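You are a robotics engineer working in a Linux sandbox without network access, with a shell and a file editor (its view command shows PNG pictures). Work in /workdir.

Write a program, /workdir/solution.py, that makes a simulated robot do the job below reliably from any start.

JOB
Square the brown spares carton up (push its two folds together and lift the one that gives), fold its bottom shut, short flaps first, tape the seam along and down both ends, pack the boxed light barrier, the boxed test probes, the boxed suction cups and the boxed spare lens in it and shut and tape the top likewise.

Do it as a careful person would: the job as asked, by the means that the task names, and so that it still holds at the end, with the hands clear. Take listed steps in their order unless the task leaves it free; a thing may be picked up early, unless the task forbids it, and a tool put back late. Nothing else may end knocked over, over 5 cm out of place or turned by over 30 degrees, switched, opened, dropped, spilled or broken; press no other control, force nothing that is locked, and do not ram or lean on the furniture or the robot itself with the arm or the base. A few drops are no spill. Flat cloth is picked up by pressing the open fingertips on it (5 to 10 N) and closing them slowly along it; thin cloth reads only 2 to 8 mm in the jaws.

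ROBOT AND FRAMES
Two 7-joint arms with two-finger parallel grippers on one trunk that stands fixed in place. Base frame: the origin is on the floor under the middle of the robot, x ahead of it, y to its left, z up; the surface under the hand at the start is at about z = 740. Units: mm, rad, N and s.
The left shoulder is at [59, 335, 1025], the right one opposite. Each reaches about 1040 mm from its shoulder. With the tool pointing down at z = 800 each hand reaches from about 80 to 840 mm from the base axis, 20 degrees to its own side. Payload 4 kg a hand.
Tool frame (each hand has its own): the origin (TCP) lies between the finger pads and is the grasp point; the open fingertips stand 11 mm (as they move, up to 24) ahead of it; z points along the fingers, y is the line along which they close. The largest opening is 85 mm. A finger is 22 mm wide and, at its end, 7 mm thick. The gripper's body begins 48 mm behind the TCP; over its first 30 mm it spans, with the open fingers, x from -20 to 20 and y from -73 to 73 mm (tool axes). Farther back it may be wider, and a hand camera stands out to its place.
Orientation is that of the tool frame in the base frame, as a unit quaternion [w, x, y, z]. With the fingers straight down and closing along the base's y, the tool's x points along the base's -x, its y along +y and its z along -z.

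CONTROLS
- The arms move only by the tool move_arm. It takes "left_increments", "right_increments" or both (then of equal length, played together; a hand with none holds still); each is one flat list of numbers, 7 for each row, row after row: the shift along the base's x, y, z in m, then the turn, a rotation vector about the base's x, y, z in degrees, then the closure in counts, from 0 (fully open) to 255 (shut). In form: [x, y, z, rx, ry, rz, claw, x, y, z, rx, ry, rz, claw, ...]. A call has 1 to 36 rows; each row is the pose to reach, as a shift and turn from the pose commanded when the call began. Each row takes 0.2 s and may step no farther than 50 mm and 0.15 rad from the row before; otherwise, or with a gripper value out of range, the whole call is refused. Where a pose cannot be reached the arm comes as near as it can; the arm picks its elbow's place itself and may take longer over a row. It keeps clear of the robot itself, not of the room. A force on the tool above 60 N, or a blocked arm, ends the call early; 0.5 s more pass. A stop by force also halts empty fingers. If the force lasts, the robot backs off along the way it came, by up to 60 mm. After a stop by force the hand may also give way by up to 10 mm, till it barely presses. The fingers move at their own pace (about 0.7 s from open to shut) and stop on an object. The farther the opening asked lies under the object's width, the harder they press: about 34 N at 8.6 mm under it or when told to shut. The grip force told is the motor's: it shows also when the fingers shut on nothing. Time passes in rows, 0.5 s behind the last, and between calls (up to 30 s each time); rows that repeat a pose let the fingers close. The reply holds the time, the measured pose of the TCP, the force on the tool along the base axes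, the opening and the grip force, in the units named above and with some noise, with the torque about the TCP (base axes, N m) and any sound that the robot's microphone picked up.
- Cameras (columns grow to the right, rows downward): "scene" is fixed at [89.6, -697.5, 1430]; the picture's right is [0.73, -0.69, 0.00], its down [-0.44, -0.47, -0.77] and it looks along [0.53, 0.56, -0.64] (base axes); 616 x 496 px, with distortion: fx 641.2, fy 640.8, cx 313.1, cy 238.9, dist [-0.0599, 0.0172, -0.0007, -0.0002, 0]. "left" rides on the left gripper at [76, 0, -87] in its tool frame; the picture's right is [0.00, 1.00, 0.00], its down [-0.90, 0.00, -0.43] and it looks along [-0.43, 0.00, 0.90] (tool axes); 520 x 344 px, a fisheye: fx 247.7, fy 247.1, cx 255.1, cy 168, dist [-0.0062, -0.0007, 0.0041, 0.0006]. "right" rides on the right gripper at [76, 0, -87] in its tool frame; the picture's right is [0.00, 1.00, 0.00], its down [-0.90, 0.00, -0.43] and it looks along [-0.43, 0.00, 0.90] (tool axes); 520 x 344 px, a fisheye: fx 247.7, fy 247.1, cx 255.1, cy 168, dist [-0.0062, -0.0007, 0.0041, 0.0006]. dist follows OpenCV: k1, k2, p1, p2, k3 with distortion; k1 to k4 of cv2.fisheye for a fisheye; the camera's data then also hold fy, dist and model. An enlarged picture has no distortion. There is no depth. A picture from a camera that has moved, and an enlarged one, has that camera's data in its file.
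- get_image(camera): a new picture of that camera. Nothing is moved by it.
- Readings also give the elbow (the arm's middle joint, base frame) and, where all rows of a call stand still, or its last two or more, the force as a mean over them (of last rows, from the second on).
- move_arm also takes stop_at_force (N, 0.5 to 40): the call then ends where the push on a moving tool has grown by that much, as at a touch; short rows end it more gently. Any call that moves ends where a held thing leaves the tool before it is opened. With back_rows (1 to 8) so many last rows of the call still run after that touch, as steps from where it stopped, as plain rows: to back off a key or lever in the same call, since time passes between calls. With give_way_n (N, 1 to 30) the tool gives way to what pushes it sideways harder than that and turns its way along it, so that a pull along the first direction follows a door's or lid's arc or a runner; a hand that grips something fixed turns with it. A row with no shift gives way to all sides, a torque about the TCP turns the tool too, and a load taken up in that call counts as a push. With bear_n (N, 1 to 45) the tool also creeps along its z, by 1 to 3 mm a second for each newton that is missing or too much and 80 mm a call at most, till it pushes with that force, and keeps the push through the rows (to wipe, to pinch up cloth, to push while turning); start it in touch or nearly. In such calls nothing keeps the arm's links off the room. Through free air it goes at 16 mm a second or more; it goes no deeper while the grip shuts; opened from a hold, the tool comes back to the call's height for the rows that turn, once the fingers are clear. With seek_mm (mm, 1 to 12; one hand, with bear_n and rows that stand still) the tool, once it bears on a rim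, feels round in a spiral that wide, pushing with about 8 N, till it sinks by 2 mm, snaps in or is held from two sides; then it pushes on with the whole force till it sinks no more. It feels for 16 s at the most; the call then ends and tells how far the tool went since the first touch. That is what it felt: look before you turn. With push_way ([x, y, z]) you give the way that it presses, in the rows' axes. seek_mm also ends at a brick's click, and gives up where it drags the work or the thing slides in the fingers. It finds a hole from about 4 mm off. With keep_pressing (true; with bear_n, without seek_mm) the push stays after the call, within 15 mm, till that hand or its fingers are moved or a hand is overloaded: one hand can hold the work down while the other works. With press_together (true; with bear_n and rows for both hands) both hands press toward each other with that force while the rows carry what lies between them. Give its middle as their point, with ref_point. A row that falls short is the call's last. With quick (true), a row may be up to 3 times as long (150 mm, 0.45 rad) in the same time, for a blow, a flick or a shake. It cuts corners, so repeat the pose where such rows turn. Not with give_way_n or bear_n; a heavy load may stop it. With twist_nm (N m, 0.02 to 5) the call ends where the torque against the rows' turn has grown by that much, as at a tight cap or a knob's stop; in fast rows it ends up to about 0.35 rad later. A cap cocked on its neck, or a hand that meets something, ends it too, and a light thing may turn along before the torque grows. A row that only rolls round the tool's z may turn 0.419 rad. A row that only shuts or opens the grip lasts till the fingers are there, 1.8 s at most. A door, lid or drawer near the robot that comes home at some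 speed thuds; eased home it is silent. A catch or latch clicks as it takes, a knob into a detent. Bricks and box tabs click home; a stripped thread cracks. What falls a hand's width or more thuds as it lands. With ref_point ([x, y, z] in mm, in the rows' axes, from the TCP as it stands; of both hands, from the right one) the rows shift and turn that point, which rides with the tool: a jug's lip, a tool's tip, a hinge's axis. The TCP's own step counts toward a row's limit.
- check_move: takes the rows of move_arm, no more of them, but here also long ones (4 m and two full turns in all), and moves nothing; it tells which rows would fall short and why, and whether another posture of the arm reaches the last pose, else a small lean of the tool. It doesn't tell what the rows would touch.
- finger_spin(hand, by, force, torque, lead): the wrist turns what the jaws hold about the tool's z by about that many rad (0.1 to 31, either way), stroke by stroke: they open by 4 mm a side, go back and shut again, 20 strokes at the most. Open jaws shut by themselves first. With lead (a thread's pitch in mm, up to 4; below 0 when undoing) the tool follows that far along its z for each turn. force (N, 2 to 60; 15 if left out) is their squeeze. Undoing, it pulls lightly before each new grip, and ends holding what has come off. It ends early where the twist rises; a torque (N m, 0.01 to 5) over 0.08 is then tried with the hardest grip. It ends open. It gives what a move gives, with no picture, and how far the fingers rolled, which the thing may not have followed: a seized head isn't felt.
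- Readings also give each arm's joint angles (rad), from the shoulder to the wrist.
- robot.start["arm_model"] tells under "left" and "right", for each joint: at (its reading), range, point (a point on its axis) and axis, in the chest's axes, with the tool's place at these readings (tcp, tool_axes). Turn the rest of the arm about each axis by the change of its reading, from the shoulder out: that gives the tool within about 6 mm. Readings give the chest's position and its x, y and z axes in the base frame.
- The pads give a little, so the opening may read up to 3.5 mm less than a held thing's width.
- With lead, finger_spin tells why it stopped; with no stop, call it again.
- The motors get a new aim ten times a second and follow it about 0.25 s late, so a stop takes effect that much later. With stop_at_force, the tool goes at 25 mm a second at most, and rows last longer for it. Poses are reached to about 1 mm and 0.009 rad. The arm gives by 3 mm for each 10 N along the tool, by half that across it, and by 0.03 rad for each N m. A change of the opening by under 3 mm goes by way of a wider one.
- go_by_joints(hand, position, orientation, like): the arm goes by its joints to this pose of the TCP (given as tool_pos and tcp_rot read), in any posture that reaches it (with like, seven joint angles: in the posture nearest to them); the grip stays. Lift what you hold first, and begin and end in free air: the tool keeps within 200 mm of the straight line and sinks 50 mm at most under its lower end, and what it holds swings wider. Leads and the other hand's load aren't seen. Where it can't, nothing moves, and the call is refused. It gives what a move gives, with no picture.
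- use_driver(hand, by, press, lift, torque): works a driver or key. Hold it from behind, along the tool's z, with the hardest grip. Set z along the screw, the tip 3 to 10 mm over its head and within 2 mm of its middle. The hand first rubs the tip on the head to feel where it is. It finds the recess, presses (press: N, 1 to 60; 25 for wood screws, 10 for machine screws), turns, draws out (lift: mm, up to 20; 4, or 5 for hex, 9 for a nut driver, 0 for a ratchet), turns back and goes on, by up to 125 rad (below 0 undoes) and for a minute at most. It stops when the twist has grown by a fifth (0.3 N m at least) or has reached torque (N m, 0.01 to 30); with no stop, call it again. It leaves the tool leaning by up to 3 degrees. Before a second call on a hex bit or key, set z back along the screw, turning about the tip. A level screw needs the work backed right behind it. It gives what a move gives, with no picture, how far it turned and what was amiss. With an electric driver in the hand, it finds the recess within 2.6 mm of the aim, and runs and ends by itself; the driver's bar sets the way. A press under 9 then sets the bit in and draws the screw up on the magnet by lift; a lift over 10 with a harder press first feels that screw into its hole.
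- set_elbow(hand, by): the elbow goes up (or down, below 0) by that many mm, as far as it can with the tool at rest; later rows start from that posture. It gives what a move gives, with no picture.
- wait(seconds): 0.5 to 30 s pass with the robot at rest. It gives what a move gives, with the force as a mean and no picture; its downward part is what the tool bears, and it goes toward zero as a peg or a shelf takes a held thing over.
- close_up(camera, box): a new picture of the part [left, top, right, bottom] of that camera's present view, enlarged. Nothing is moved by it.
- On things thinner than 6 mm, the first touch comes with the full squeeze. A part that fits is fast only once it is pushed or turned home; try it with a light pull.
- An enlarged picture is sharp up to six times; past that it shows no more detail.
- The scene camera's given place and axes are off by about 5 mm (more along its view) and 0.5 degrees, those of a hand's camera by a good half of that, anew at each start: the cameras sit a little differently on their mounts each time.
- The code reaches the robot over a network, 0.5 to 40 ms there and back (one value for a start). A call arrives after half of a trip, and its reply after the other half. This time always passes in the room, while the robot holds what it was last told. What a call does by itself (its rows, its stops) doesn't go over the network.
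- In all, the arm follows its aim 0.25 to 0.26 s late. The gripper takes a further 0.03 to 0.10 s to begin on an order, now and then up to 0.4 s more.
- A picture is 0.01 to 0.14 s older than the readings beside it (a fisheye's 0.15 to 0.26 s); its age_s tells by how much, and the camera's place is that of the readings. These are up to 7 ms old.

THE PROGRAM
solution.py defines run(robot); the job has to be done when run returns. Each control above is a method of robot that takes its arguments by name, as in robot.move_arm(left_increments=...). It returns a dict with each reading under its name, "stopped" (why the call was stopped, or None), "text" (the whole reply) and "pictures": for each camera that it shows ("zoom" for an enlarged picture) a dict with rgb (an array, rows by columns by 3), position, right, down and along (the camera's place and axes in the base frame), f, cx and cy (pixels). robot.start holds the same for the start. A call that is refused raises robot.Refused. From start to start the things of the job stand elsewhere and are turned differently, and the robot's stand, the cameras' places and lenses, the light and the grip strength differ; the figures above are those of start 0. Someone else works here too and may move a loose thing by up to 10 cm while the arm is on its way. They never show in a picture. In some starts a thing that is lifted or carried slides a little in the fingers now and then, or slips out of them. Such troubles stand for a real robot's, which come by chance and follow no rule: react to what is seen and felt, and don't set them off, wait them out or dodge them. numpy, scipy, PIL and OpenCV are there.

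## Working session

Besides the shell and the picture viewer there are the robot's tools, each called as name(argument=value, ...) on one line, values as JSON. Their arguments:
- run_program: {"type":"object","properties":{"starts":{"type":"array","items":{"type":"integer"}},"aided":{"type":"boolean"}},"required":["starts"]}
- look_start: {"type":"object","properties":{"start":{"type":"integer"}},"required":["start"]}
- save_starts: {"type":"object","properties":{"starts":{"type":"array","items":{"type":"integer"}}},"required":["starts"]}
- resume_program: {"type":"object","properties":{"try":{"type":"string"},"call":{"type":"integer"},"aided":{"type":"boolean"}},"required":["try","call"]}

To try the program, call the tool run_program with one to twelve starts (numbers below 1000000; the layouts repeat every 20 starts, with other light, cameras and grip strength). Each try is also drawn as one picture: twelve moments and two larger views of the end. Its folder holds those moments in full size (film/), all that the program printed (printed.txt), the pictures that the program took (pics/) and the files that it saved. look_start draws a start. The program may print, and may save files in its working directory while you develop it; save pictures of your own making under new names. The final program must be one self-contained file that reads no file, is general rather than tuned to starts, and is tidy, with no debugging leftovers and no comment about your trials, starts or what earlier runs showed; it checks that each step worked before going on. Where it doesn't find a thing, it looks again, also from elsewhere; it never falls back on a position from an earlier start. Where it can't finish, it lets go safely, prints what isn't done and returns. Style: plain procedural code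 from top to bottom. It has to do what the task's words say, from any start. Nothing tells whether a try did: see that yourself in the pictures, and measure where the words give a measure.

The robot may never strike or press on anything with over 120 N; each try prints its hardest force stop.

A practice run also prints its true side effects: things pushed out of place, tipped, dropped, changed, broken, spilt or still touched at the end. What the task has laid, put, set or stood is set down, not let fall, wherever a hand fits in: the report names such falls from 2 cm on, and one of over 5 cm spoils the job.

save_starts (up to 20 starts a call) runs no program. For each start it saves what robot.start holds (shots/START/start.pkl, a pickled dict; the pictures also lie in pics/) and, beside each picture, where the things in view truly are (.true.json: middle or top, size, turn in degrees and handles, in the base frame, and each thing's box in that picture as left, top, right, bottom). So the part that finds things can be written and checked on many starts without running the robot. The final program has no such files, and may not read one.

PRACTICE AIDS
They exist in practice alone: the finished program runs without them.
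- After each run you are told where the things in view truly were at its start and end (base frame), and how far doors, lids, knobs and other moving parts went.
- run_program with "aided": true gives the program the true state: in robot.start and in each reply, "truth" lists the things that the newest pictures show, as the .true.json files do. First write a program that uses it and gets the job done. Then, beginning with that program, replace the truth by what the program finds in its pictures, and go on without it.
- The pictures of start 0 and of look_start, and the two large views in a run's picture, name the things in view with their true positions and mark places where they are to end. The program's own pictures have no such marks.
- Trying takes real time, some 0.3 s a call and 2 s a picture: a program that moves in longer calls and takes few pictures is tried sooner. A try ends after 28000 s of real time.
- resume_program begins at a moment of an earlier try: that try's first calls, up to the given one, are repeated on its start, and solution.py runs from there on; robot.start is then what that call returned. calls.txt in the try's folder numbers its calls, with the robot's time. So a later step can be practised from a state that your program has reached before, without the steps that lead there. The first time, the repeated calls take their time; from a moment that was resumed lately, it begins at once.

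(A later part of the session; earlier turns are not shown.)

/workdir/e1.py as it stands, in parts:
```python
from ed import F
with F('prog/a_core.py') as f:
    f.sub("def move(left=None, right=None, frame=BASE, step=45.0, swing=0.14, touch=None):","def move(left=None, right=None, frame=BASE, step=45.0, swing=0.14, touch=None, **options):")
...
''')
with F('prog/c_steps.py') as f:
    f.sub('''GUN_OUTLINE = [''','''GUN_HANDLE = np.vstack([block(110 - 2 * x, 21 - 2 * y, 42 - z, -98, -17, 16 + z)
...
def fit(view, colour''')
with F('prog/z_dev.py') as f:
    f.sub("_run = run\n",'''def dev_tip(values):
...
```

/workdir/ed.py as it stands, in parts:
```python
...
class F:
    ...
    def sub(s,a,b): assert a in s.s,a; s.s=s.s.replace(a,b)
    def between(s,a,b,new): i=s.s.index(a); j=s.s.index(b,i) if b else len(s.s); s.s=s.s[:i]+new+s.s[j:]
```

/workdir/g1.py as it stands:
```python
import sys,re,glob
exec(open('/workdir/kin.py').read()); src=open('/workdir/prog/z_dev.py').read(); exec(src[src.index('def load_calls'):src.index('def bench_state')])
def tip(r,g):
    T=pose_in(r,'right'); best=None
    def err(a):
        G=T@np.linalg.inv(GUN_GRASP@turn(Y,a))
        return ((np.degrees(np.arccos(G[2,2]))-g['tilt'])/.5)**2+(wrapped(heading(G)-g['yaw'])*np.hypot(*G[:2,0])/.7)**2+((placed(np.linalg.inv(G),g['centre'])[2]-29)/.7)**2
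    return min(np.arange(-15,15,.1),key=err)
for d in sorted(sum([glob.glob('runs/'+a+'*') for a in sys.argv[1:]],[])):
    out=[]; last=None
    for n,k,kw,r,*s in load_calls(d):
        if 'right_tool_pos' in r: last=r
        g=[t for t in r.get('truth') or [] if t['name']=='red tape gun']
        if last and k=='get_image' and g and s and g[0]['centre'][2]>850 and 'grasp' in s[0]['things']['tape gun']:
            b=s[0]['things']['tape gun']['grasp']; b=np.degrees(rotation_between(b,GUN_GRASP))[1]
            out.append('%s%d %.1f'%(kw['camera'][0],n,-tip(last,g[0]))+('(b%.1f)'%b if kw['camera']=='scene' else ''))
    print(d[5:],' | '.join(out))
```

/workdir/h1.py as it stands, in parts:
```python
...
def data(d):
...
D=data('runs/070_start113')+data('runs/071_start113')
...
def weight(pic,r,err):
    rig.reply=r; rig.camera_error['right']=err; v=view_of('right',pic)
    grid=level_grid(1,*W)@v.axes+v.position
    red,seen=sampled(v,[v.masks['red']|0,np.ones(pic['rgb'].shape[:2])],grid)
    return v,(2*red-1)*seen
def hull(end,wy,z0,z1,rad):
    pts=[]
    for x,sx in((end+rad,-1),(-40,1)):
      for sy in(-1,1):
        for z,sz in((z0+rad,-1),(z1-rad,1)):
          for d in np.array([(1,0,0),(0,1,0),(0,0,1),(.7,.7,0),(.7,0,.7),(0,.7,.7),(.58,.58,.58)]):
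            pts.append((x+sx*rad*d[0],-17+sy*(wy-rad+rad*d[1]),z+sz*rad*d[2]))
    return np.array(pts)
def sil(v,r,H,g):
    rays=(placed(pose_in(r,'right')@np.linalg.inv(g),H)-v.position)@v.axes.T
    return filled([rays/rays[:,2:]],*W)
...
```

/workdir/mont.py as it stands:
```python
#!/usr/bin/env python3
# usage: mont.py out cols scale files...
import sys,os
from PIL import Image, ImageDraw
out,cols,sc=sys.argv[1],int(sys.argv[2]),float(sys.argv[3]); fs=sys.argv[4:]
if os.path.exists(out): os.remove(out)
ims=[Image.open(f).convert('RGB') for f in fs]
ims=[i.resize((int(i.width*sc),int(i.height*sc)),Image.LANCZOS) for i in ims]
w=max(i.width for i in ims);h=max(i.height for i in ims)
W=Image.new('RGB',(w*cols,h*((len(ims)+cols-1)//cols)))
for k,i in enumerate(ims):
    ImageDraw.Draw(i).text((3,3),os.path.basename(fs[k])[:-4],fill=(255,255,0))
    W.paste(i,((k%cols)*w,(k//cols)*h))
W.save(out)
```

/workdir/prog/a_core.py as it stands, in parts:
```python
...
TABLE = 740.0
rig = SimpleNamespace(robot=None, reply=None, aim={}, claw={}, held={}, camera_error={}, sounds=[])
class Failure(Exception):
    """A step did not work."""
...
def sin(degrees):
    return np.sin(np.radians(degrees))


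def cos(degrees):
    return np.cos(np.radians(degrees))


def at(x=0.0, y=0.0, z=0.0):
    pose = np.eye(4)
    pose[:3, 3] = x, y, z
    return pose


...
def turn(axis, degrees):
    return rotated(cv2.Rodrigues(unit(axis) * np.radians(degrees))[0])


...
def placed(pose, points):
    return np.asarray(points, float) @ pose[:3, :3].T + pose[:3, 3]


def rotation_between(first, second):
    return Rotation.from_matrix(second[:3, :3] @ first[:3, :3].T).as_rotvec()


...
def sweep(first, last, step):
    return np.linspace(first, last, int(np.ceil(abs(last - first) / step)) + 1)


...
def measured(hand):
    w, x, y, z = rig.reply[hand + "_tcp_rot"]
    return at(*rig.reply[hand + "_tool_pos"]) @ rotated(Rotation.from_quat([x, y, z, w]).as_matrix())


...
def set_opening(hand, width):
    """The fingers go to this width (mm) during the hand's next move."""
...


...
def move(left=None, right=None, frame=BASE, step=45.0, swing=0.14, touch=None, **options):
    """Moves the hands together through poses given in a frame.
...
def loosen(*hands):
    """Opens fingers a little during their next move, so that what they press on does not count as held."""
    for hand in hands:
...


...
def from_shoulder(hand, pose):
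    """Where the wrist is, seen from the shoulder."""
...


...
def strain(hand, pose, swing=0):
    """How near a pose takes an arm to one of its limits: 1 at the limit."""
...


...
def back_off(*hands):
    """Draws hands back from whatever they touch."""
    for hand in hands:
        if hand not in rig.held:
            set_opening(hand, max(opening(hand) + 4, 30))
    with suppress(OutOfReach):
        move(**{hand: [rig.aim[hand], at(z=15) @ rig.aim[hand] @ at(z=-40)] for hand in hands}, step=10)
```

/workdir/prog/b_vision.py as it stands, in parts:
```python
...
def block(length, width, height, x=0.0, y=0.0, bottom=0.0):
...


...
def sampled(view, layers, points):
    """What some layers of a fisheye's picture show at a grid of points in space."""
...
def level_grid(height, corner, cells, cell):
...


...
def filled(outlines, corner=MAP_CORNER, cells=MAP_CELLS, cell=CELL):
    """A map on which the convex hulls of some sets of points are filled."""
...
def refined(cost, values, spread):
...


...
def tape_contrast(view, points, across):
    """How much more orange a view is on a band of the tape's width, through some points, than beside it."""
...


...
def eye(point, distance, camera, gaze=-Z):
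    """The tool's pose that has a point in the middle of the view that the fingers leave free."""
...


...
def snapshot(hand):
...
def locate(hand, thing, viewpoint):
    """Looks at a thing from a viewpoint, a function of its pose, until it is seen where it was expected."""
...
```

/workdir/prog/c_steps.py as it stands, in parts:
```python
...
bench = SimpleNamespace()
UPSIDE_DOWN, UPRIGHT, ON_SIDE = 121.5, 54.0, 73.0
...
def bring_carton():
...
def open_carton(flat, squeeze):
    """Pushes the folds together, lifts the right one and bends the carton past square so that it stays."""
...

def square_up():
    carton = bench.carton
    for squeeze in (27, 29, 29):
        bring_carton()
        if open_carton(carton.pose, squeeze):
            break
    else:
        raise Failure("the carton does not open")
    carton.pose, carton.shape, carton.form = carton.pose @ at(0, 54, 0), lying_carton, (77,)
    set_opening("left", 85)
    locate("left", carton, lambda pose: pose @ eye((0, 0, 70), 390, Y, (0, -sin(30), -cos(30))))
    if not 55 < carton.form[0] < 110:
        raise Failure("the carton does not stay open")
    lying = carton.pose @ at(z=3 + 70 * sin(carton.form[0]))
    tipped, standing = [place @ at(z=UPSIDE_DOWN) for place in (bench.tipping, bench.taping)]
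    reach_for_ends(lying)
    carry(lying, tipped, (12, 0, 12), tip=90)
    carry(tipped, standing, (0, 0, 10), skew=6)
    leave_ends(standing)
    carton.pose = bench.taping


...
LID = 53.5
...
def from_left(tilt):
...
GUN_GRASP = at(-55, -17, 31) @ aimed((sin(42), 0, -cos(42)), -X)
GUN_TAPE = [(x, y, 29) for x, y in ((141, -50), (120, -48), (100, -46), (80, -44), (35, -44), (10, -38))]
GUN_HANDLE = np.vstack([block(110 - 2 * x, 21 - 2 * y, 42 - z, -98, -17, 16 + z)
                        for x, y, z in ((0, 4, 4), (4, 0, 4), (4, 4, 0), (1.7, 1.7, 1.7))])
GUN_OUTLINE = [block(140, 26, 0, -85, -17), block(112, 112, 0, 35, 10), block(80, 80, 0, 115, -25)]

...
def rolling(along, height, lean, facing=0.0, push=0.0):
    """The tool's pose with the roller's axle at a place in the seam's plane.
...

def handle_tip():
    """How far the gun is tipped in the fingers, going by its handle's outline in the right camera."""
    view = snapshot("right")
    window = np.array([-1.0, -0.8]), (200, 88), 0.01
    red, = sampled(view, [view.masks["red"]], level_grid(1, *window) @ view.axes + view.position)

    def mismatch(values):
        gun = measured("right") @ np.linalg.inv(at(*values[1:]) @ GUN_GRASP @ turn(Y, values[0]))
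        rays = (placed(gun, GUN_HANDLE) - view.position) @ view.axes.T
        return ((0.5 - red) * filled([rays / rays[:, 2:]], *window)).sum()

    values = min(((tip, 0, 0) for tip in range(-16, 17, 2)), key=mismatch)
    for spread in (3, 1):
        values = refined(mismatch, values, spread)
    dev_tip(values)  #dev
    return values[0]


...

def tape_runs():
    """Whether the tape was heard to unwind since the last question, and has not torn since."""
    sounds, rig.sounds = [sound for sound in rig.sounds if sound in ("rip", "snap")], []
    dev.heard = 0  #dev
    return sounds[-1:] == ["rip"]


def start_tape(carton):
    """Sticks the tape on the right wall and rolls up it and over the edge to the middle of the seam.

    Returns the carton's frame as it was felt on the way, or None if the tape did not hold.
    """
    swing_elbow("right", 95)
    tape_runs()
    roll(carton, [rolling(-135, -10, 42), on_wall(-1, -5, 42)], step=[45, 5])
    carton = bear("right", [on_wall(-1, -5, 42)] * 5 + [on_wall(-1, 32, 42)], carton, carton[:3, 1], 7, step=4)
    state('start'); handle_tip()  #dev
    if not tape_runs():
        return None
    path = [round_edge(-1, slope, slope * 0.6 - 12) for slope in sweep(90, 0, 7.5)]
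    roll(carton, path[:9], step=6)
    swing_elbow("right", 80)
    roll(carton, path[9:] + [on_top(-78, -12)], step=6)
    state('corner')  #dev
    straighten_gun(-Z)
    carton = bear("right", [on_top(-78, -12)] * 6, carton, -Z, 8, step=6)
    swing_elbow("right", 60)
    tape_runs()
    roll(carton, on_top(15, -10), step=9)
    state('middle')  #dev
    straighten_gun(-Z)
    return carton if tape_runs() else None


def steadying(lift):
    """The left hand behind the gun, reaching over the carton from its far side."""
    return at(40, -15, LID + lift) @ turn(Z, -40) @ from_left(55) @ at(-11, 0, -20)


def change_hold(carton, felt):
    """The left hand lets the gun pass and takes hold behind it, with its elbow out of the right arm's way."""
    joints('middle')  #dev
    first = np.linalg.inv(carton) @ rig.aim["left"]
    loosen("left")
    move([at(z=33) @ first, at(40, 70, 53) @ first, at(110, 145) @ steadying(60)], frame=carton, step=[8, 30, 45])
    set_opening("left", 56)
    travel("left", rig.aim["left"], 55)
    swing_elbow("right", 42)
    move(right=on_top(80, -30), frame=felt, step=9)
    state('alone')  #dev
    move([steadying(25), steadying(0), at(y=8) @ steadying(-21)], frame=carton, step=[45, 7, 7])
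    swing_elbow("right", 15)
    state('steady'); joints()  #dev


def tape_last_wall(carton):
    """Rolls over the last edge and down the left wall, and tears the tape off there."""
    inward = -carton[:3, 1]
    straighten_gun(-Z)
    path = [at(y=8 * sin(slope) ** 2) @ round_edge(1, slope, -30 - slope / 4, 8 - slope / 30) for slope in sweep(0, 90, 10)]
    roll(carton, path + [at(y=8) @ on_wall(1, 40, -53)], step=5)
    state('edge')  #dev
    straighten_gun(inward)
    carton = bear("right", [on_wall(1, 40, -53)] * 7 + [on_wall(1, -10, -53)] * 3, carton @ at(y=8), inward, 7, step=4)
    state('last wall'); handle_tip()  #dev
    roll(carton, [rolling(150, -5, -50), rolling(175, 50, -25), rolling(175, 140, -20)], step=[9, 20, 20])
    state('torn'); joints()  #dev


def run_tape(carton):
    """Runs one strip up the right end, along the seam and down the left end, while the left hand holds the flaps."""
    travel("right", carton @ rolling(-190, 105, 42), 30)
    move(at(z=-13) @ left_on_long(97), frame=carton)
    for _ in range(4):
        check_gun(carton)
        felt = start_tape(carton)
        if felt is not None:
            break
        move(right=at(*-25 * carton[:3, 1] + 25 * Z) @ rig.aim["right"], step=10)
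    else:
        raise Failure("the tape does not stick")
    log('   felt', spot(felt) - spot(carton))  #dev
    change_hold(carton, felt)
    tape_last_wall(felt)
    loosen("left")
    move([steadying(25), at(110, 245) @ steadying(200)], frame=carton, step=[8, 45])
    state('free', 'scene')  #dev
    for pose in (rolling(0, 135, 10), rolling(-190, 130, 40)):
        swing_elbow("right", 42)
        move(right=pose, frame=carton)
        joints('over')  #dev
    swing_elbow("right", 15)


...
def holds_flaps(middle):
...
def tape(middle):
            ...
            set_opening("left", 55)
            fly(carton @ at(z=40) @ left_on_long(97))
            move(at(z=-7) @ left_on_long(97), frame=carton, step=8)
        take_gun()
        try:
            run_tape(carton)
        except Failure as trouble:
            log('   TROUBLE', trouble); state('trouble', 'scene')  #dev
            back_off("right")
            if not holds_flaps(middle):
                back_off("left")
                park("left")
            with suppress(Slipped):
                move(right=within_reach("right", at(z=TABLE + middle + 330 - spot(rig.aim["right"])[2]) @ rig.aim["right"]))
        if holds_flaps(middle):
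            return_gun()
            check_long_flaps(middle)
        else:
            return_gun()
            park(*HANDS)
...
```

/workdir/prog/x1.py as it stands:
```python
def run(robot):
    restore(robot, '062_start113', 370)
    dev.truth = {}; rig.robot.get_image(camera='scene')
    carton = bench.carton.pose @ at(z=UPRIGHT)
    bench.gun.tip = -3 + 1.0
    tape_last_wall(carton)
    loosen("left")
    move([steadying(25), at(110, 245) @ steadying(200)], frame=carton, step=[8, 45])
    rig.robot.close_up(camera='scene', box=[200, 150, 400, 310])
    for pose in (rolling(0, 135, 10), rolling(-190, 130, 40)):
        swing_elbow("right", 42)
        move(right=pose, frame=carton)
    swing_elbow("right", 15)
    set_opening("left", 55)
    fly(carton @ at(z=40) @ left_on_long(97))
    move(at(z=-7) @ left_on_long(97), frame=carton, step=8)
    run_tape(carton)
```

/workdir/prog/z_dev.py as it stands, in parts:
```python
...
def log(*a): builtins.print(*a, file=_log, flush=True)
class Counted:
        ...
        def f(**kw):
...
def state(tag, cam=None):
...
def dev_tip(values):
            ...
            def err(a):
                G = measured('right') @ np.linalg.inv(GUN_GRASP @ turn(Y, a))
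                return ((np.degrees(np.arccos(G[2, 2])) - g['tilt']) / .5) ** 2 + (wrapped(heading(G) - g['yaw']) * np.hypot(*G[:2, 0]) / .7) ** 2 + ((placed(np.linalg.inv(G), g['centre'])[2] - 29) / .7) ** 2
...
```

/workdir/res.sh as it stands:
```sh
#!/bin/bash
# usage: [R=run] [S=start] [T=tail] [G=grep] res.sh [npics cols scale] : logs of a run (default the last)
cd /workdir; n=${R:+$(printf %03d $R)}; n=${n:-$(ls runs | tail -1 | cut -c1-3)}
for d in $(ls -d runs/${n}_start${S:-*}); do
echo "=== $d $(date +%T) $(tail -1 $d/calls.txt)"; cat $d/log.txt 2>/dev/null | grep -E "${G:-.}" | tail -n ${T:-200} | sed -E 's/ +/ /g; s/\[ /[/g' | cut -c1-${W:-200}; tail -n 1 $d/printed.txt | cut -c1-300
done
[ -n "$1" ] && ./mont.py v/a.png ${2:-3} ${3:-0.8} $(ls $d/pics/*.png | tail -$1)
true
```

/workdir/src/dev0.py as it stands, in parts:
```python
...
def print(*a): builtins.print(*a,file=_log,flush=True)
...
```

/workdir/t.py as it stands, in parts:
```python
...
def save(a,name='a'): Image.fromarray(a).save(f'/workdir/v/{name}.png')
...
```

```bash
cd /workdir; ./res.sh
```

```text
=== runs/072_start113 15:50:54 468 1048.9 s set_elbow
 tip [3.8 -3.9 -0.4] believed -3.0 true 0.2 roller [-13.7 78.6] carton [0.5 3.7]
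 tip [7. -2.8 -1.3] believed 2.8 true 5.4 roller [-10.3 80.7] carton [0.5 3.7]
edge t885 #379 F [0.4 -6. 22.2] [0.6 -0.1 -4.3] w 61 22 {'rip': 1}
 tip [7.3 -3.3 -1.6] believed 2.8 true 4.8 roller [-7.8 114.2] carton [0.7 4.7]
 tip [7.3 -3.1 -2. ] believed 6.3 true 4.8 roller [4.3 113.4] carton [0.7 4.7]
 bear 13.7 [0.7 -6.3 21.1] [-1.2 5.3 -3.4] ['rip', 'rip', 'rip', 'snap', 'rip']
last wall t895 #387 F [0.7 -6.3 21.1] [-1.2 5.3 -3.4] w 61 23 {'rip': 3, 'snap': 1}
 tip [13.4 8.4 -7.2] believed 6.3 true 5.2 roller [2.7 105.6] carton [0.7 4.7]
torn t900 #391 F [-1.8 -4.2 23.3] [0.2 -0.4 -4.6] w 65 23 {'snap': 1}
 q [3 74 -54 61 -6 60 -82] [50 22 -34 94 71 81 -86]
 q elbow 42 by -50 moved 0.5 [-14 62 -56 41 -8 102 -84] [31 36 -72 93 87 102 -90]
 q elbow 42 by 97 moved 0.4 [-14 62 -56 41 -8 102 -84] [-80 33 -128 130 83 45 -90]
 q elbow 15 by 361 moved 0.4 [-14 62 -56 41 -8 102 -84] [-97 38 -63 112 -46 41 66]
 q elbow 15 by 48 moved 0.4 [-14 62 -56 41 -8 102 -84] [-77 25 -30 113 -65 59 81]
 gun tipped -6.0 match 0.91
 gun truly [2. 0. 33.2] by tilt -6.1 by yaw -12.7
 tip [7.3 -3. -1.3] believed 6.0 true 5.4 roller [1.4 -190.2] carton [2.1 0.5]
 q elbow 95 by -263 moved 1.0 [20 42 -2 120 -107 48 -19] [-99 81 -104 113 49 39 -19]
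 bear 3.4 [-4.2 9.1 27.2] [0.1 -5.1 -4. ] ['rip', 'snap', 'rip']
start t944 #413 F [-4.2 9.1 27.2] [0.1 -5.1 -4. ] w 62 23 {'rip': 2, 'snap': 1}
 tip [7.6 -2.8 3.9] believed 6.0 true 5.2 roller [2.4 -111.5] carton [2.1 0.5]
 q elbow 80 by -166 moved 0.5 [20 43 -3 120 -109 47 -18] [-97 26 -111 139 -69 -18 78]
 q elbow 80 by -133 moved 0.1 [20 43 -3 120 -109 47 -18] [-71 54 -121 139 -81 -61 92]
corner t964 #420 F [-0.4 2.9 23. ] [0.9 -1.2 3.8] w 69 22 {'rip': 1}
 tip [6.9 -3.6 -0.1] believed 6.0 true 5.8 roller [1.2 -80.7] carton [0.3 7.6]
 bear -1.0 [-0.6 3.7 23. ] [0.6 -0.7 2.1] ['rip']
 q elbow 60 by -68 moved 0.4 [20 43 -3 120 -109 47 -19] [-44 28 -107 136 -86 -68 80]
 q elbow 60 by -57 moved 0.0 [20 43 -3 120 -109 47 -19] [-44 28 -107 136 -86 -68 80]
 q elbow 60 by -57 moved 0.0 [20 43 -3 120 -109 47 -19] [-44 28 -107 136 -86 -68 80]
middle t977 #428 F [-1.3 4.9 25.1] [0.7 0. 3.4] w 73 22 {'rip': 2}
 tip [7.6 -3.8 -0.6] believed 6.0 true 5.9 roller [1. 12.6] carton [0.3 7.6]
 felt [-0.5 3.4 1. ]
 q middle [20 43 -3 120 -109 47 -18] [-17 22 -89 129 -91 -69 73]
 q elbow 42 by -31 moved 0.1 [-6 73 -55 44 -2 87 -81] [-16 30 -96 129 -89 -80 72]
alone t990 #435 F [-0.1 0.1 0.1] [1.1 -1.9 2.5] w 75 22 {'rip': 2}
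 q elbow 15 by 47 moved 0.7 [3 74 -54 61 -5 61 -83] [50 29 -34 106 -103 -82 85]
steady t996 #437 F [-1.9 -4.9 22.6] [-0.8 1.7 3.6] w 57 22 
 q [3 74 -54 61 -5 61 -83] [50 29 -34 106 -103 -82 85]
 tip [10.3 -3.7 -0.8] believed 6.0 true 8.3 roller [-6.9 80.3] carton [0.3 7.6]
 tip [14.2 -3.1 -1.4] believed 9.0 true 11.0 roller [-5.9 81.1] carton [0.3 7.6]
edge t1009 #445 F [0. -4.3 22.7] [0. 0.7 -4.5] w 61 22 {'rip': 1}
 tip [15.4 -2.8 -1.6] believed 9.0 true 11.1 roller [-5.8 115.9] carton [0.3 7.6]
 tip [14.8 -3. -1.3] believed 14.1 true 10.8 roller [12.8 115.9] carton [0.3 7.6]
 bear 14.0 [-1.2 -3.4 23.2] [-1.3 5.5 -4.1] ['rip', 'rip', 'rip', 'rip', 'rip', 'snap', 'rip']
last wall t1019 #453 F [-1.2 -3.4 23.2] [-1.3 5.5 -4.1] w 62 24 {'rip': 3, 'snap': 1}
 tip [17.8 4.6 -8.5] believed 14.1 true 11.3 roller [11.7 105.9] carton [0.3 7.6]
torn t1025 #457 F [-2.1 -0.1 24.7] [0.2 0. -4.2] w 66 22 {'snap': 1}
 q [4 74 -54 61 -6 61 -82] [52 22 -35 101 -100 -81 85]
free t1029 #459 [529, -133, 792] -82.0 90 bt=90 ft=90 lt=90 lw=88 rt=90 F [-0.4 0.2 -0.6] [-0.4 -0.2 -3.4] w 68 22 
 q elbow 42 by -55 moved 0.1 [-15 62 -56 41 -8 102 -84] [48 24 -40 101 -99 -83 85]
 q elbow 42 by -49 moved 0.1 [-15 62 -56 41 -8 102 -84] [47 24 -41 100 -98 -83 85]
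 q elbow 42 by -47 moved 0.0 [-15 62 -56 41 -8 102 -84] [38 29 -57 100 -93 -92 84]
 q over [-15 61 -56 41 -8 102 -84] [24 -16 3 139 -52 -9 37]
 q elbow 42 by -42 moved 1.5 [-15 62 -56 41 -8 102 -84] [95 -31 44 140 -82 -46 70]
 q over [-15 62 -56 41 -8 102 -84] [80 -90 61 122 -107 -46 138]
 q elbow 15 by 375 moved 1.6 [-15 62 -56 41 -8 102 -84] [72 -69 81 122 -144 -21 171]
 q elbow 15 by 225 moved 0.1 [-15 62 -56 41 -8 102 -84] [72 -68 82 122 -148 -20 175]
 q elbow 15 by 219 moved 0.1 [-15 62 -56 41 -8 102 -84] [72 -68 82 122 -148 -20 175]
```

```bash
cd /workdir; cat > h2.py <<'E'
exec(open('/workdir/h1.py').read().split("if __name__")[0])
D+=data('runs/072_start113')
W=np.array([-1.0,-0.8]),(200,88),0.01
V=[weight(p,r,e) for p,r,e,t,g in D]
def G(tip,rz,dx=0,dy=0): return at(-55+dx,-17+dy,31)@turn(Z,rz)@at(55,17,-31)@GUN_GRASP@turn(Y,tip)
def nm(f,a,ss):
    a=np.array(a,float)
    for s in ss: a=minimize(f,a,method='Nelder-Mead',options=dict(initial_simplex=np.r_[[a],a+s*np.eye(len(a))],xatol=.05,fatol=np.inf)).x
    return a
def sc(i,H,g): return (V[i][1]*sil(V[i][0],D[i][1],H,g)).sum()/np.maximum(V[i][1],0).sum()
x=np.array([-152,10.5,16,42,4,0.,0,0]); rz=np.zeros(len(D)); tips=np.array([d[3] for d in D])
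def HH(x): return hull(*x[:5])+(0,x[5],0)
for it in range(3):
    H=HH(x)
    for i in range(len(D)): rz[i],tips[i]=nm(lambda a:-sc(i,H,G(a[1],a[0]))+0.01*(a[1]-D[i][3])**2,[rz[i],tips[i]],[1])
    def c(x): H=HH(x); return -sum(sc(i,H,G(tips[i],rz[i])) for i in range(len(D)))
    x=nm(c,x[:6],[1.5]); print(x,c(x)/len(D))
H=HH(x)
for i in range(len(D)):
    a=nm(lambda a:-sc(i,H,G(*a)),[tips[i],rz[i],0],[2,1]); b=nm(lambda a:-sc(i,H,G(*a)),[tips[i],rz[i]],[2,1])
    print(i,'%.1f'%D[i][3],a,b,'%.2f'%sc(i,H,G(*b)))
ims=[np.dstack([V[i][1]>0,sil(V[i][0],D[i][1],H,G(tips[i],rz[i])),V[i][1]*0])*255 for i in (0,1,3,5,11,14,20,24)]
Image.fromarray(np.uint8(np.vstack([np.hstack(ims[:4]),np.hstack(ims[4:8])]))).resize((1200,270)).save('v/a.png')
E
time python3 h2.py
```

```text
[-150.2    9.9   14.7   42.6    3.8   -0.2] -0.9028485
[-150.4    9.8   13.5   42.8    4.5   -0.1] -0.922798
[-151.     9.6   13.8   43.     4.6   -0.1] -0.9240761
0 0.4 [ 0.7  0.3 -0.4] [0.  0.3] 0.96
1 1.5 [1.9 2.1 0.2] [2.2 2.1] 0.96
2 2.7 [3.  2.6 0.3] [3.1 2.6] 0.95
3 6.1 [6.6 3.4 0.8] [6.9 3.7] 0.92
4 8.9 [9.6 3.7 1.6] [9.8 3.8] 0.86
5 6.5 [7.2 1.2 1.7] [7.3 1.3] 0.91
6 6.5 [7.3 1.1 2.2] [7.6 1.3] 0.89
7 6.7 [7.2 0.9 2. ] [7.3 1.1] 0.90
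8 6.6 [7.  0.9 2.3] [7.3 1.1] 0.89
9 6.7 [7.1 1.1 1.8] [7.3 1.3] 0.90
10 6.5 [7.1 0.9 1.9] [7.4 1.1] 0.90
11 0.2 [ 0.7  0.3 -0.4] [0.  0.4] 0.96
12 5.4 [6.2 0.8 0.5] [6.3 0.9] 0.94
13 4.8 [6.1 0.9 0.2] [6. 1.] 0.97
14 4.8 [6.2 1.1 0.3] [6.1 1.1] 0.97
15 5.2 [ 6.7  4.2 -0.6] [6.7 4.2] 0.94
16 5.4 [ 5.9  0.8 -0.5] [5.8 0.8] 0.90
17 5.2 [ 6.6 -2.3 -0.3] [ 6.5 -2.2] 0.94
18 5.8 [ 5.9  0.3 -0.9] [5.9 0.2] 0.90
19 5.9 [ 5.9  0.5 -0.8] [6.  0.5] 0.90
20 8.3 [ 8.8  0.5 -0.2] [8.9 0.6] 0.96
21 11.0 [12.2  0.9 -0.1] [12.2  1. ] 0.93
22 11.1 [12.8  1.  -0.1] [12.5  0.9] 0.96
23 10.8 [12.7  0.9 -0.4] [12.7  0.9] 0.96
24 11.3 [13.6  5.3 -1.7] [13.3  5. ] 0.93
real	0m2.687s
user	0m2.604s
sys	0m0.173s
```

View /workdir/v/a.png

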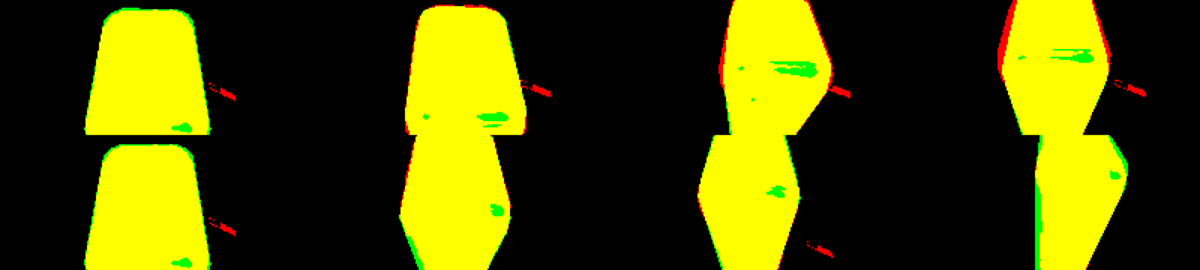

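```bash
cd /workdir; cat > e2.py <<'E'
from ed import F
with F('prog/c_steps.py') as f:
    f.between("GUN_HANDLE = ","GUN_OUTLINE = ",'''GUN_HANDLE = np.vstack([block(110 - 2 * x, 19.4 - 2 * y, 43 - z, -96, -17, 14 + z)
                        for x, y, z in ((0, 3, 3), (3, 0, 3), (3, 3, 0))])
''')
    f.between("def handle_tip(","def tape_runs",'''def tipped(angle):
    """How the tool's pose on the gun changes when the gun turns between the fingertips."""
    return at(z=17) @ turn(Y, angle) @ at(z=-17)


def handle_tip():
    """How far the gun is tipped in the fingers, going by its handle's outline in the right camera."""
    view = snapshot("right")
    window = np.array([-1.0, -0.8]), (200, 88), 0.01
    red, = sampled(view, [view.masks["red"]], level_grid(1, *window) @ view.axes + view.position)

    def mismatch(values):
        tip, slide, sway = values
        grasp = at(slide - 55) @ turn(Z, sway) @ at(55) @ GUN_GRASP @ tipped(tip)
        rays = (placed(measured("right") @ np.linalg.inv(grasp), GUN_HANDLE) - view.position) @ view.axes.T
        return ((0.5 - red) * filled([rays / rays[:, 2:]], *window)).sum()

    values = min(((tip, 0, 0) for tip in range(-16, 17, 2)), key=mismatch)
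    for spread in (3, 1):
        values = refined(mismatch, values, spread)
    dev_tip(values)  #dev
    return values[0]


def straighten_gun(way):
    """If the gun has turned in the fingers, eases the roller off against a way and sets it back on the seam."""
    gun, pressed = bench.gun, rig.aim["right"]
    turned = handle_tip() - gun.tip
    if abs(turned) > 1:
        eased = at(*-14 * way) @ pressed
        move(right=at(*-9 * way) @ pressed, step=4); state('eased 9'); handle_tip()  #dev
        move(right=eased, step=4); state('eased'); handle_tip()  #dev
        move(right=eased @ tipped(turned), step=4, swing=0.02); state('turned'); handle_tip()  #dev
        move(right=[pressed @ tipped(turned)], step=4, swing=0.02)
        gun.grasp, gun.tip = gun.grasp @ tipped(turned), gun.tip + turned
        state('landed'); handle_tip()  #dev


def check_gun(carton):
    """Holds the gun up before the left camera and finds how far it has tipped in the fingers."""
    move(right=rolling(-190, 105, 42), frame=carton)
    view = snapshot("left")

    def match(grasp):
        gun = measured("right") @ np.linalg.inv(grasp)
        return tape_contrast(view, placed(gun, GUN_TAPE), gun[:3, 2]).mean()

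    grasp = max((GUN_GRASP @ tipped(angle) for angle in sweep(-20, 20, 0.5)), key=match)
    log('   gun tipped %.1f match %.2f' % (-np.degrees(rotation_between(grasp, GUN_GRASP))[1], match(grasp)))  #dev
    if match(grasp) > 0.25:
        bench.gun.grasp = grasp
    bench.gun.tip = handle_tip()


''')
with F('prog/z_dev.py') as f:
    f.sub("GUN_GRASP @ turn(Y, a)","GUN_GRASP @ tipped(a)")
with F('prog/x1.py') as f:
    f.between("    loosen(",None,"    rig.robot.close_up(camera='scene', box=[200, 150, 400, 310])\n")
    f.sub("-3 + 1.0","-3")
E
python3 e2.py; ./mk.sh a_core.py b_vision.py c_steps.py z_dev.py x1.py
```

```text
(no output)
```

resume_program(try="062_start113", call=370, aided=true)

```text
start 113: the program ran to its end; ended at 912 s after 46 calls; force stops 0; side effects: sp carton front top is still touched; sp gun is still touched; picture: runs/073_start113/film.png
truly, at the start (base frame, mm): brown spares carton middle [437.0, -36.0, 742.0], turned -99.0 degrees; boxed light barrier middle [398.0, 217.0, 756.0], turned -121.0 degrees; brown spares carton inside top [393.0, -29.0, 813.0], turned -99.0 degrees; boxed test probes middle [505.0, 209.0, 753.0], turned 63.0 degrees; boxed suction cups middle [536.0, 292.0, 757.0], turned -175.0 degrees; boxed spare lens middle [603.0, 203.0, 760.0], turned -148.0 degrees; cream tape roll middle [650.0, 400.0, 764.0], turned -90.0 degrees; brown spares carton left wall middle [442.0, -7.0, 748.0], turned to 2.0 degrees (shut 90.0, open 0.0); cream tape roll middle [380.0, 410.0, 764.0], turned -90.0 degrees; brown spares carton left top flap middle [523.0, -19.0, 748.0], turned to 0.0 degrees (shut 90.0, open 0.0); brown spares carton front top flap middle [522.0, -50.0, 742.0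], turned to 0.0 degrees (shut 90.0, open 0.0); brown spares carton back wall middle [416.0, -175.0, 751.0], turned to 178.0 degrees (shut 90.0, open 0.0); brown spares carton back top flap middle [501.0, -188.0, 751.0], turned to 0.0 degrees (shut 90.0, open 0.0); brown spares carton left bottom flap middle [360.0, 6.0, 748.0], turned to 0.0 degrees (shut 90.0, open 0.0); brown spares carton front bottom flap middle [352.0, -23.0, 742.0], turned to 0.0 degrees (shut 90.0, open 0.0); brown spares carton right wall middle [411.0, -204.0, 744.0], turned to 2.0 degrees (shut 90.0, open 0.0)
truly, at the end (base frame, mm): brown spares carton middle [531.0, -139.0, 792.0], turned -82.0 degrees; brown spares carton front top flap middle [496.0, -144.0, 843.0], turned to 90.3 degrees (shut 90.0, open 0.0); brown spares carton left top flap middle [452.0, -85.0, 839.0], turned to 90.0 degrees (shut 90.0, open 0.0); brown spares carton back top flap middle [425.0, -157.0, 843.0], turned to 90.0 degrees (shut 90.0, open 0.0); red tape gun middle [436.0, 22.0, 1082.0], turned -80.0 degrees; brown spares carton right top flap middle [469.0, -216.0, 839.0], turned to 90.0 degrees (shut 90.0, open 0.0); brown spares carton left wall middle [446.0, -50.0, 792.0], turned to 88.4 degrees (shut 90.0, open 0.0); brown spares carton right wall middle [474.0, -251.0, 792.0], turned to 88.4 degrees (shut 90.0, open 0.0); brown spares carton back wall middle [390.0, -162.0, 792.0], turned to 91.6 degrees (shut 90.0, open 0.0); leaflet middle [803.0, -29.0, 873.0], turned -86.0 degrees
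truly, parts that move: brown spares carton left wall turns from 90 (shut) to 0 (open) degrees: 2 at the start, 2 to 88.5 on the way, 88.4 at the end; brown spares carton left top flap turns from 90 (shut) to 0 (open) degrees: 0 at the start, 0 to 90 on the way, 90 at the end; brown spares carton front top flap turns from 90 (shut) to 0 (open) degrees: 0 at the start, 0 to 90.3 on the way, 90.3 at the end; brown spares carton back wall turns from 90 (shut) to 0 (open) degrees: 178 at the start, 91.5 to 178 on the way, 91.6 at the end; brown spares carton back top flap turns from 90 (shut) to 0 (open) degrees: 0 at the start, 0 to 90.3 on the way, 90 at the end; brown spares carton left bottom flap turns from 90 (shut) to 0 (open) degrees: 0 at the start, 0 to 0 on the way, 0 at the end; brown spares carton front bottom flap turns from 90 (shut) to 0 (open) degrees: 0 at the start, 0 to 0 on the way, 0 at the end; brown spares carton right wall turns from 90 (shut) to 0 (open) degrees: 2 at the start, 2 to 88.5 on the way, 88.4 at the end
```

```bash
cd /workdir; ./res.sh
```

```text
=== runs/073_start113 15:53:28 416 911.8 s close_up
 tip [1.9 -2.4 0.2] believed -3.0 true 0.2 roller [-13.7 78.6] carton [0.5 3.7]
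eased 9 t874 #375 F [0.3 -7.1 21.9] [0.8 -0.6 -3.6] w 58 22 
 tip [2.2 -2.3 0.3] believed -3.0 true 0.5 roller [-13.1 79.6] carton [0.5 3.7]
eased t876 #379 F [0.1 -5.8 21.6] [0.3 -0.2 -3.6] w 58 22 
 tip [1.9 -2.3 0.6] believed -3.0 true 0.5 roller [-13.1 79.8] carton [0.5 3.7]
turned t879 #383 F [0.6 -7.3 22.1] [-1. -0.4 -4.8] w 57 22 
 tip [4. -2.1 0.9] believed -3.0 true 3.5 roller [-9.2 80. ] carton [0.5 3.7]
landed t881 #387 F [0.3 -6.2 21.9] [-1. 1.2 1.7] w 57 22 
 tip [5.3 -2.2 1. ] believed 1.9 true 4.4 roller [-10.4 79.8] carton [0.5 3.7]
edge t890 #391 F [-1. -4.6 23.5] [-0.2 0.9 -4.9] w 61 22 {'rip': 1}
 tip [5.1 -2.7 0.9] believed 1.9 true 4.0 roller [-8.9 114.6] carton [0.7 4.7]
eased 9 t893 #395 F [-1.7 -4.7 22.9] [0.5 0.3 -5. ] w 61 22 
 tip [5.2 -2.7 1.1] believed 1.9 true 4.1 roller [-8.8 122.8] carton [0.7 4.7]
eased t895 #399 F [-2.3 -3.7 24.6] [0.1 0.3 -4.2] w 61 22 
 tip [5.2 -2.9 1. ] believed 1.9 true 4.2 roller [-9.2 127.4] carton [0.7 4.7]
turned t897 #403 F [-2.5 -4.2 24.2] [-0.6 -0.4 -3.8] w 61 22 
 tip [5.2 -2.8 0.8] believed 1.9 true 4.5 roller [-0.1 126.6] carton [0.7 4.7]
landed t900 #407 F [-1.9 -3.3 23.3] [-0.3 1. -5.1] w 61 22 
 tip [5.2 -3.2 1.2] believed 5.1 true 4.3 roller [-0.8 114.1] carton [1.7 4.6]
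 bear 11.1 [-1.3 -3.7 23.8] [-1.6 5. -3.9] ['rip', 'rip', 'rip', 'snap', 'rip']
last wall t906 #411 F [-1.3 -3.7 23.8] [-1.6 5. -3.9] w 61 23 {'snap': 1, 'rip': 3}
 tip [5.1 -3.4 4.2] believed 5.1 true 4.2 roller [-0.3 107.5] carton [1.7 4.6]
torn t912 #415 F [-1.1 -0.7 25.1] [-0.6 -0.4 -4.8] w 66 22 {'snap': 1}
 q [4 74 -54 61 -5 61 -82] [51 23 -34 92 70 81 -85]
```

```bash
cd /workdir; cat > k1.py <<'E'
exec(open('/workdir/kin.py').read())
for wy in (-190,-147):
  for mid in (UPRIGHT,UPSIDE_DOWN):
    C=at(450,wy,TABLE+mid)@turn(Z,10)
    for x,y,a in ((40,-15,40),(42,-35,40),(42,-45,40),(45,-45,35),(45,-50,30)):
        S=lambda l: at(x,y,LID+l)@turn(Z,-a)@from_left(55)@at(-11,0,-20)
        print(wy,mid,x,y,a,[round(np.linalg.norm(from_shoulder('left',C@p))) for p in (S(-20),S(25),at(110,160)@S(60))],[round(strain('left',C@p,55),2) for p in (S(-20),S(25),at(110,160)@S(60))], placed(C@S(0),(0,0,-309)).round())
E
python3 k1.py
```

```text
-190 54.0 40 -15 40 [641, 643, 662] [np.float64(0.88), np.float64(0.88), np.float64(0.91)] [ 624.   30. 1045.]
-190 54.0 42 -35 40 [655, 657, 671] [np.float64(0.9), np.float64(0.9), np.float64(0.92)] [ 629.   11. 1045.]
-190 54.0 42 -45 40 [662, 663, 675] [np.float64(0.91), np.float64(0.91), np.float64(0.93)] [ 631.    1. 1045.]
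-190 54.0 45 -45 35 [641, 643, 656] [np.float64(0.88), np.float64(0.88), np.float64(0.9)] [ 613.   12. 1045.]
-190 54.0 45 -50 30 [621, 623, 635] [np.float64(0.85), np.float64(0.86), np.float64(0.87)] [ 593.   16. 1045.]
-190 121.5 40 -15 40 [645, 651, 673] [np.float64(0.89), np.float64(0.89), np.float64(0.92)] [ 624.   30. 1113.]
-190 121.5 42 -35 40 [659, 665, 682] [np.float64(0.9), np.float64(0.91), np.float64(0.94)] [ 629.   11. 1113.]
-190 121.5 42 -45 40 [665, 671, 686] [np.float64(0.91), np.float64(0.92), np.float64(0.94)] [ 631.    1. 1113.]
-190 121.5 45 -45 35 [644, 651, 667] [np.float64(0.89), np.float64(0.89), np.float64(0.92)] [ 613.   12. 1113.]
-190 121.5 45 -50 30 [625, 632, 647] [np.float64(0.86), np.float64(0.87), np.float64(0.89)] [ 593.   16. 1113.]
-147 54.0 40 -15 40 [622, 623, 655] [np.float64(0.85), np.float64(0.86), np.float64(0.9)] [ 624.   73. 1045.]
-147 54.0 42 -35 40 [635, 637, 663] [np.float64(0.87), np.float64(0.87), np.float64(0.91)] [ 629.   54. 1045.]
-147 54.0 42 -45 40 [641, 642, 666] [np.float64(0.88), np.float64(0.88), np.float64(0.92)] [ 631.   44. 1045.]
-147 54.0 45 -45 35 [620, 622, 647] [np.float64(0.85), np.float64(0.85), np.float64(0.89)] [ 613.   55. 1045.]
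-147 54.0 45 -50 30 [600, 602, 627] [np.float64(0.82), np.float64(0.83), np.float64(0.86)] [ 593.   59. 1045.]
-147 121.5 40 -15 40 [625, 632, 666] [np.float64(0.86), np.float64(0.87), np.float64(0.92)] [ 624.   73. 1113.]
-147 121.5 42 -35 40 [639, 645, 674] [np.float64(0.88), np.float64(0.89), np.float64(0.93)] [ 629.   54. 1113.]
-147 121.5 42 -45 40 [644, 651, 678] [np.float64(0.89), np.float64(0.89), np.float64(0.93)] [ 631.   44. 1113.]
-147 121.5 45 -45 35 [624, 631, 659] [np.float64(0.86), np.float64(0.87), np.float64(0.91)] [ 613.   55. 1113.]
-147 121.5 45 -50 30 [604, 611, 639] [np.float64(0.83), np.float64(0.84), np.float64(0.88)] [ 593.   59. 1113.]
```

```bash
cd /workdir; cat > e3.py <<'E'
from ed import F
with F('prog/c_steps.py') as f:
    f.between("    if abs(turned) > 1:","def check_gun",'''    if abs(turned) > 1.5:
        eased = at(*-12 * way) @ pressed
        move(right=[eased, eased @ tipped(turned), pressed @ tipped(turned)], step=4, swing=0.02)
        gun.grasp, gun.tip = gun.grasp @ tipped(turned), gun.tip + turned
        state('STRAIGHT'); handle_tip()  #dev


''')
    f.sub("at(40, -15, LID + lift)","at(45, -45, LID + lift)")
    f.sub("at(110, 145) @ steadying(60)","at(105, 175) @ steadying(60)")
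    f.sub("at(110, 245) @ steadying(200)","at(105, 275) @ steadying(200)")
    f.sub('''set_opening("left", 56)''','''set_opening("left", 36)''')
    f.sub("at(y=8) @ steadying(-21)","at(y=8) @ steadying(-19)")
    f.sub('''    state('edge')  #dev
    straighten_gun(inward)
''','''    state('edge')  #dev
''')
    f.sub('''    state('corner')  #dev
    straighten_gun(-Z)
''','''    state('corner')  #dev
''')
    f.sub("state('start'); handle_tip()","state('start')")
    f.sub('''            back_off("right")
            if not holds_flaps(middle):
                back_off("left")
''','''            back_off("right")
            if not holds_flaps(middle):
                back_off("left")
''')
    f.between("def square_up():","    lying = carton.pose",'''def stays_open():
    """Looks at the opened carton, which lies on a long wall."""
    carton, flat = bench.carton, bench.carton.pose
    carton.pose, carton.shape, carton.form = flat @ at(0, 54, 0), lying_carton, (77,)
    set_opening("left", 85)
    with suppress(Failure):
        locate("left", carton, lambda pose: pose @ eye((0, 0, 70), 390, Y, (0, -sin(30), -cos(30))))
        if 55 < carton.form[0] < 110:
            return True
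    carton.pose, carton.shape, carton.form = flat, flat_carton, ()
    return False


def square_up():
    carton = bench.carton
    for squeeze in (27, 29, 29):
        bring_carton()
        if open_carton(carton.pose, squeeze) and stays_open():
            break
    else:
        raise Failure("the carton does not open")
''')
with F('prog/a_core.py') as f:
    f.sub('''    with suppress(OutOfReach):
        move(**{hand: [rig.aim[hand], at(z=15)''','''    with suppress(Failure):
        move(**{hand: [rig.aim[hand], at(z=15)''')
E
python3 e3.py; ./mk.sh a_core.py b_vision.py c_steps.py z_dev.py; cat mock.py | head -60; python3 mock.py 0 2 2>&1 | tail -5
```

```text
# kinematic smoke test: no physics, things are where the truth files say
import os,sys,json,glob,pickle,numpy as np
os.makedirs('/tmp/mock',exist_ok=True); os.chdir('/tmp/mock')
exec(open('/workdir/solution.py').read()); exec(open('/workdir/fk.py').read())
def caller():
    import inspect
    return [f.function for f in inspect.stack() if f.function not in('<genexpr>','caller','go_by_joints','move_arm','f','send_rows','move','travel','fly','move_one','go_to_look','locate','roll','grip','press','release')][0]
class Mock:
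    class Refused(Exception): pass
    def __init__(s,st):
        s.start=pickle.load(open(f'/workdir/shots/{st}/start.pkl','rb')); s.start['text']=''; s.r=dict(s.start); s.pose={}; s.t=0; s.warn=set()
        rig.reply=s.start
        for h in HANDS: s.pose[h]=measured(h)
    def reply(s,stop=None):
        s.r=dict(s.r,stopped=stop,text='heard: rip',clock=s.t)
        for h,sg in zip(HANDS,(1,-1)):
            x,y,z,w=Rotation.from_matrix(s.pose[h][:3,:3]).as_quat(); s.r[h+'_tcp_rot']=[w,x,y,z]; s.r[h+'_tool_pos']=spot(s.pose[h]); s.r[h+'_wrist_force']=[0,10*sg,9]; s.r[h+'_elbow']=forward_kinematics(h,s.r[h+'_joint angles'])[1][3]
        return s.r
    def move_arm(s,stop_at_force=None,**k):
        import inspect
        for h in HANDS:
            if h+'_increments' not in k: continue
            rows=np.reshape(k[h+'_increments'],(-1,7)); assert len(rows)<=36; last=s.pose[h]; P=[]
            for r in rows:
                p=at(*(spot(s.pose[h])+r[:3]*1000))@rotated(Rotation.from_rotvec(np.radians(r[3:6])).as_matrix()@s.pose[h][:3,:3]); P.append(p)
                rv=rotation_between(last,p); assert apart(last,p)<=50.01 and (np.linalg.norm(rv)<=.1501 or abs(rv@p[:3,2])>.999*np.linalg.norm(rv) and np.linalg.norm(rv)<.419),(apart(last,p),rv)
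                d=np.linalg.norm(from_shoulder(h,p)); last=p
                if wrist_bend(h,p)>111: s.warn.add((h,'J6',[f.function for f in inspect.stack() if f.function not in('move_arm','f','send_rows','move','travel','fly','move_one','go_to_look','locate')][0]))
                if not 250<d<730: s.warn.add((h,'far' if d>500 else 'near',[f.function for f in inspect.stack() if f.function not in('move_arm','f','send_rows','move','travel','fly','move_one')][0]))
            a0=rig.aim[h]; keep=rig.reply; q=np.array(s.r[h+'_joint angles']); fn=[f.function for f in inspect.stack() if f.function not in('move_arm','f','send_rows','move','travel','fly','move_one','go_to_look','locate','roll','grip','press')][0]
            for p in P:
                rig.reply={h+'_joint angles':q}; q=joints_after(h,[p]); rig.aim[h]=p; d=np.degrees(q)
                for j in (0,2,4,6):
                    if abs(d[j])>170: s.warn.add((h,'J%d'%(j+1),fn))
                if abs(d[1])>110: s.warn.add((h,'J2',fn))
                if abs(d[5])>115 or d[5]<-5: s.warn.add((h,'J6' if d[5]>0 else 'J6-',fn))
            rig.aim[h]=a0; rig.reply=keep
            if os.environ.get('V') and h in os.environ['V']: print(fn,h[0],np.degrees(q).round().astype(int))
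            s.r[h+'_joint angles']=q; s.pose[h]=last; s.r[h+'_grip_width']=22 if h=='right' and rows[-1,6]==255 else 85-rows[-1,6]/3+9*(fn=='take_box')
        s.t+=.2*len(rows)+.5
        return s.reply('stopped in row %d: the force changed by as much as was asked'%len(rows) if stop_at_force and len(rows)<36 and rows[-1,2]<0 and fn not in('take_box','grip_gun') else None)
    def wait(s,seconds): s.t+=seconds; return s.reply()
    def set_elbow(s,hand,by):
        s.t+=2; q=np.array(s.r[hand+'_joint angles'])
        assert abs(by)<=400; goal=s.r[hand+'_elbow'][2]+by
        for _ in range(160):
            T,P,A=forward_kinematics(hand,q); J=np.r_[np.cross(A,spot(T)-P).T/300,A.T]; n=np.linalg.svd(J)[2][-1]; g=np.cross(A[:3],P[3]-P[:3])[:,2]@n[:3]*np.sign(by)
            way=unit(P[5]-P[1]); up=unit(Z-way*way[2]); e=P[3]-P[1]
            if by>0 and abs(np.degrees(np.arctan2(e@np.cross(up,way),e@up)))<8 or (P[3][2]-goal)*by>0: break
            q+=n*np.clip(g/300,-.03,.03)+np.linalg.pinv(J)@np.r_[(spot(s.pose[hand])-spot(T))/300,rotation_between(T,s.pose[hand])]
        if os.environ.get('V') and hand in os.environ['V']: print('elbow',round(by),np.degrees(q).round().astype(int))
        s.r[hand+'_joint angles']=q; return s.reply()
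    def go_by_joints(s,hand,position,orientation,like):
        fn=caller(); q0=np.array(s.r[hand+'_joint angles']); a=at(*position)@rotated(Rotation.from_quat([*orientation[1:],orientation[0]]).as_matrix())
        s.r[hand+'_joint angles']=np.array(like,float); rig.reply=s.r; keep=rig.aim[hand]; rig.aim[hand]=forward_kinematics(hand,like)[0]; q1=joints_after(hand,[a]); rig.aim[hand]=keep
        T=[forward_kinematics(hand,q0+(q1-q0)*u)[0] for u in np.linspace(0,1,15)]; low=[placed(t,np.r_[HAND_OUTLINE,[(0,50,20),(0,-50,20)]])[:,2].min() for t in T]
        A,B=spot(T[0]),spot(T[-1]); dev_=max(np.linalg.norm(spot(t)-A-(B-A)*np.clip((spot(t)-A)@(B-A)/max((B-A)@(B-A),1e-6),0,1)) for t in T); sink=min(A[2],B[2])-min(spot(t)[2] for t in T)
        if sink>42 or dev_>120: s.warn.add((hand,'path sink %d low %d dev %d'%(sink,min(low),dev_),fn))
        if (np.abs(q1)>JOINT_LIMITS+.05).any(): s.warn.add((hand,'limit %s'%np.degrees(q1).round().astype(int),fn))
        if os.environ.get('V') and hand in os.environ['V']: print(fn,hand[0],'JOINTS',np.degrees(q1).round().astype(int),'dq %.0f sink %.0f dev %.0f'%(np.degrees(np.abs(q1-q0).max()),sink,dev_))
The carton is packed, shut and taped.
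0 t912 #350 r J6 change_hold; r near run_tape; r path sink 15 low 972 dev 244 set_gun_down
The carton is packed, shut and taped.
2 t850 #322 r J6 change_hold; r near run_tape; r path sink 13 low 974 dev 239 set_gun_down
```

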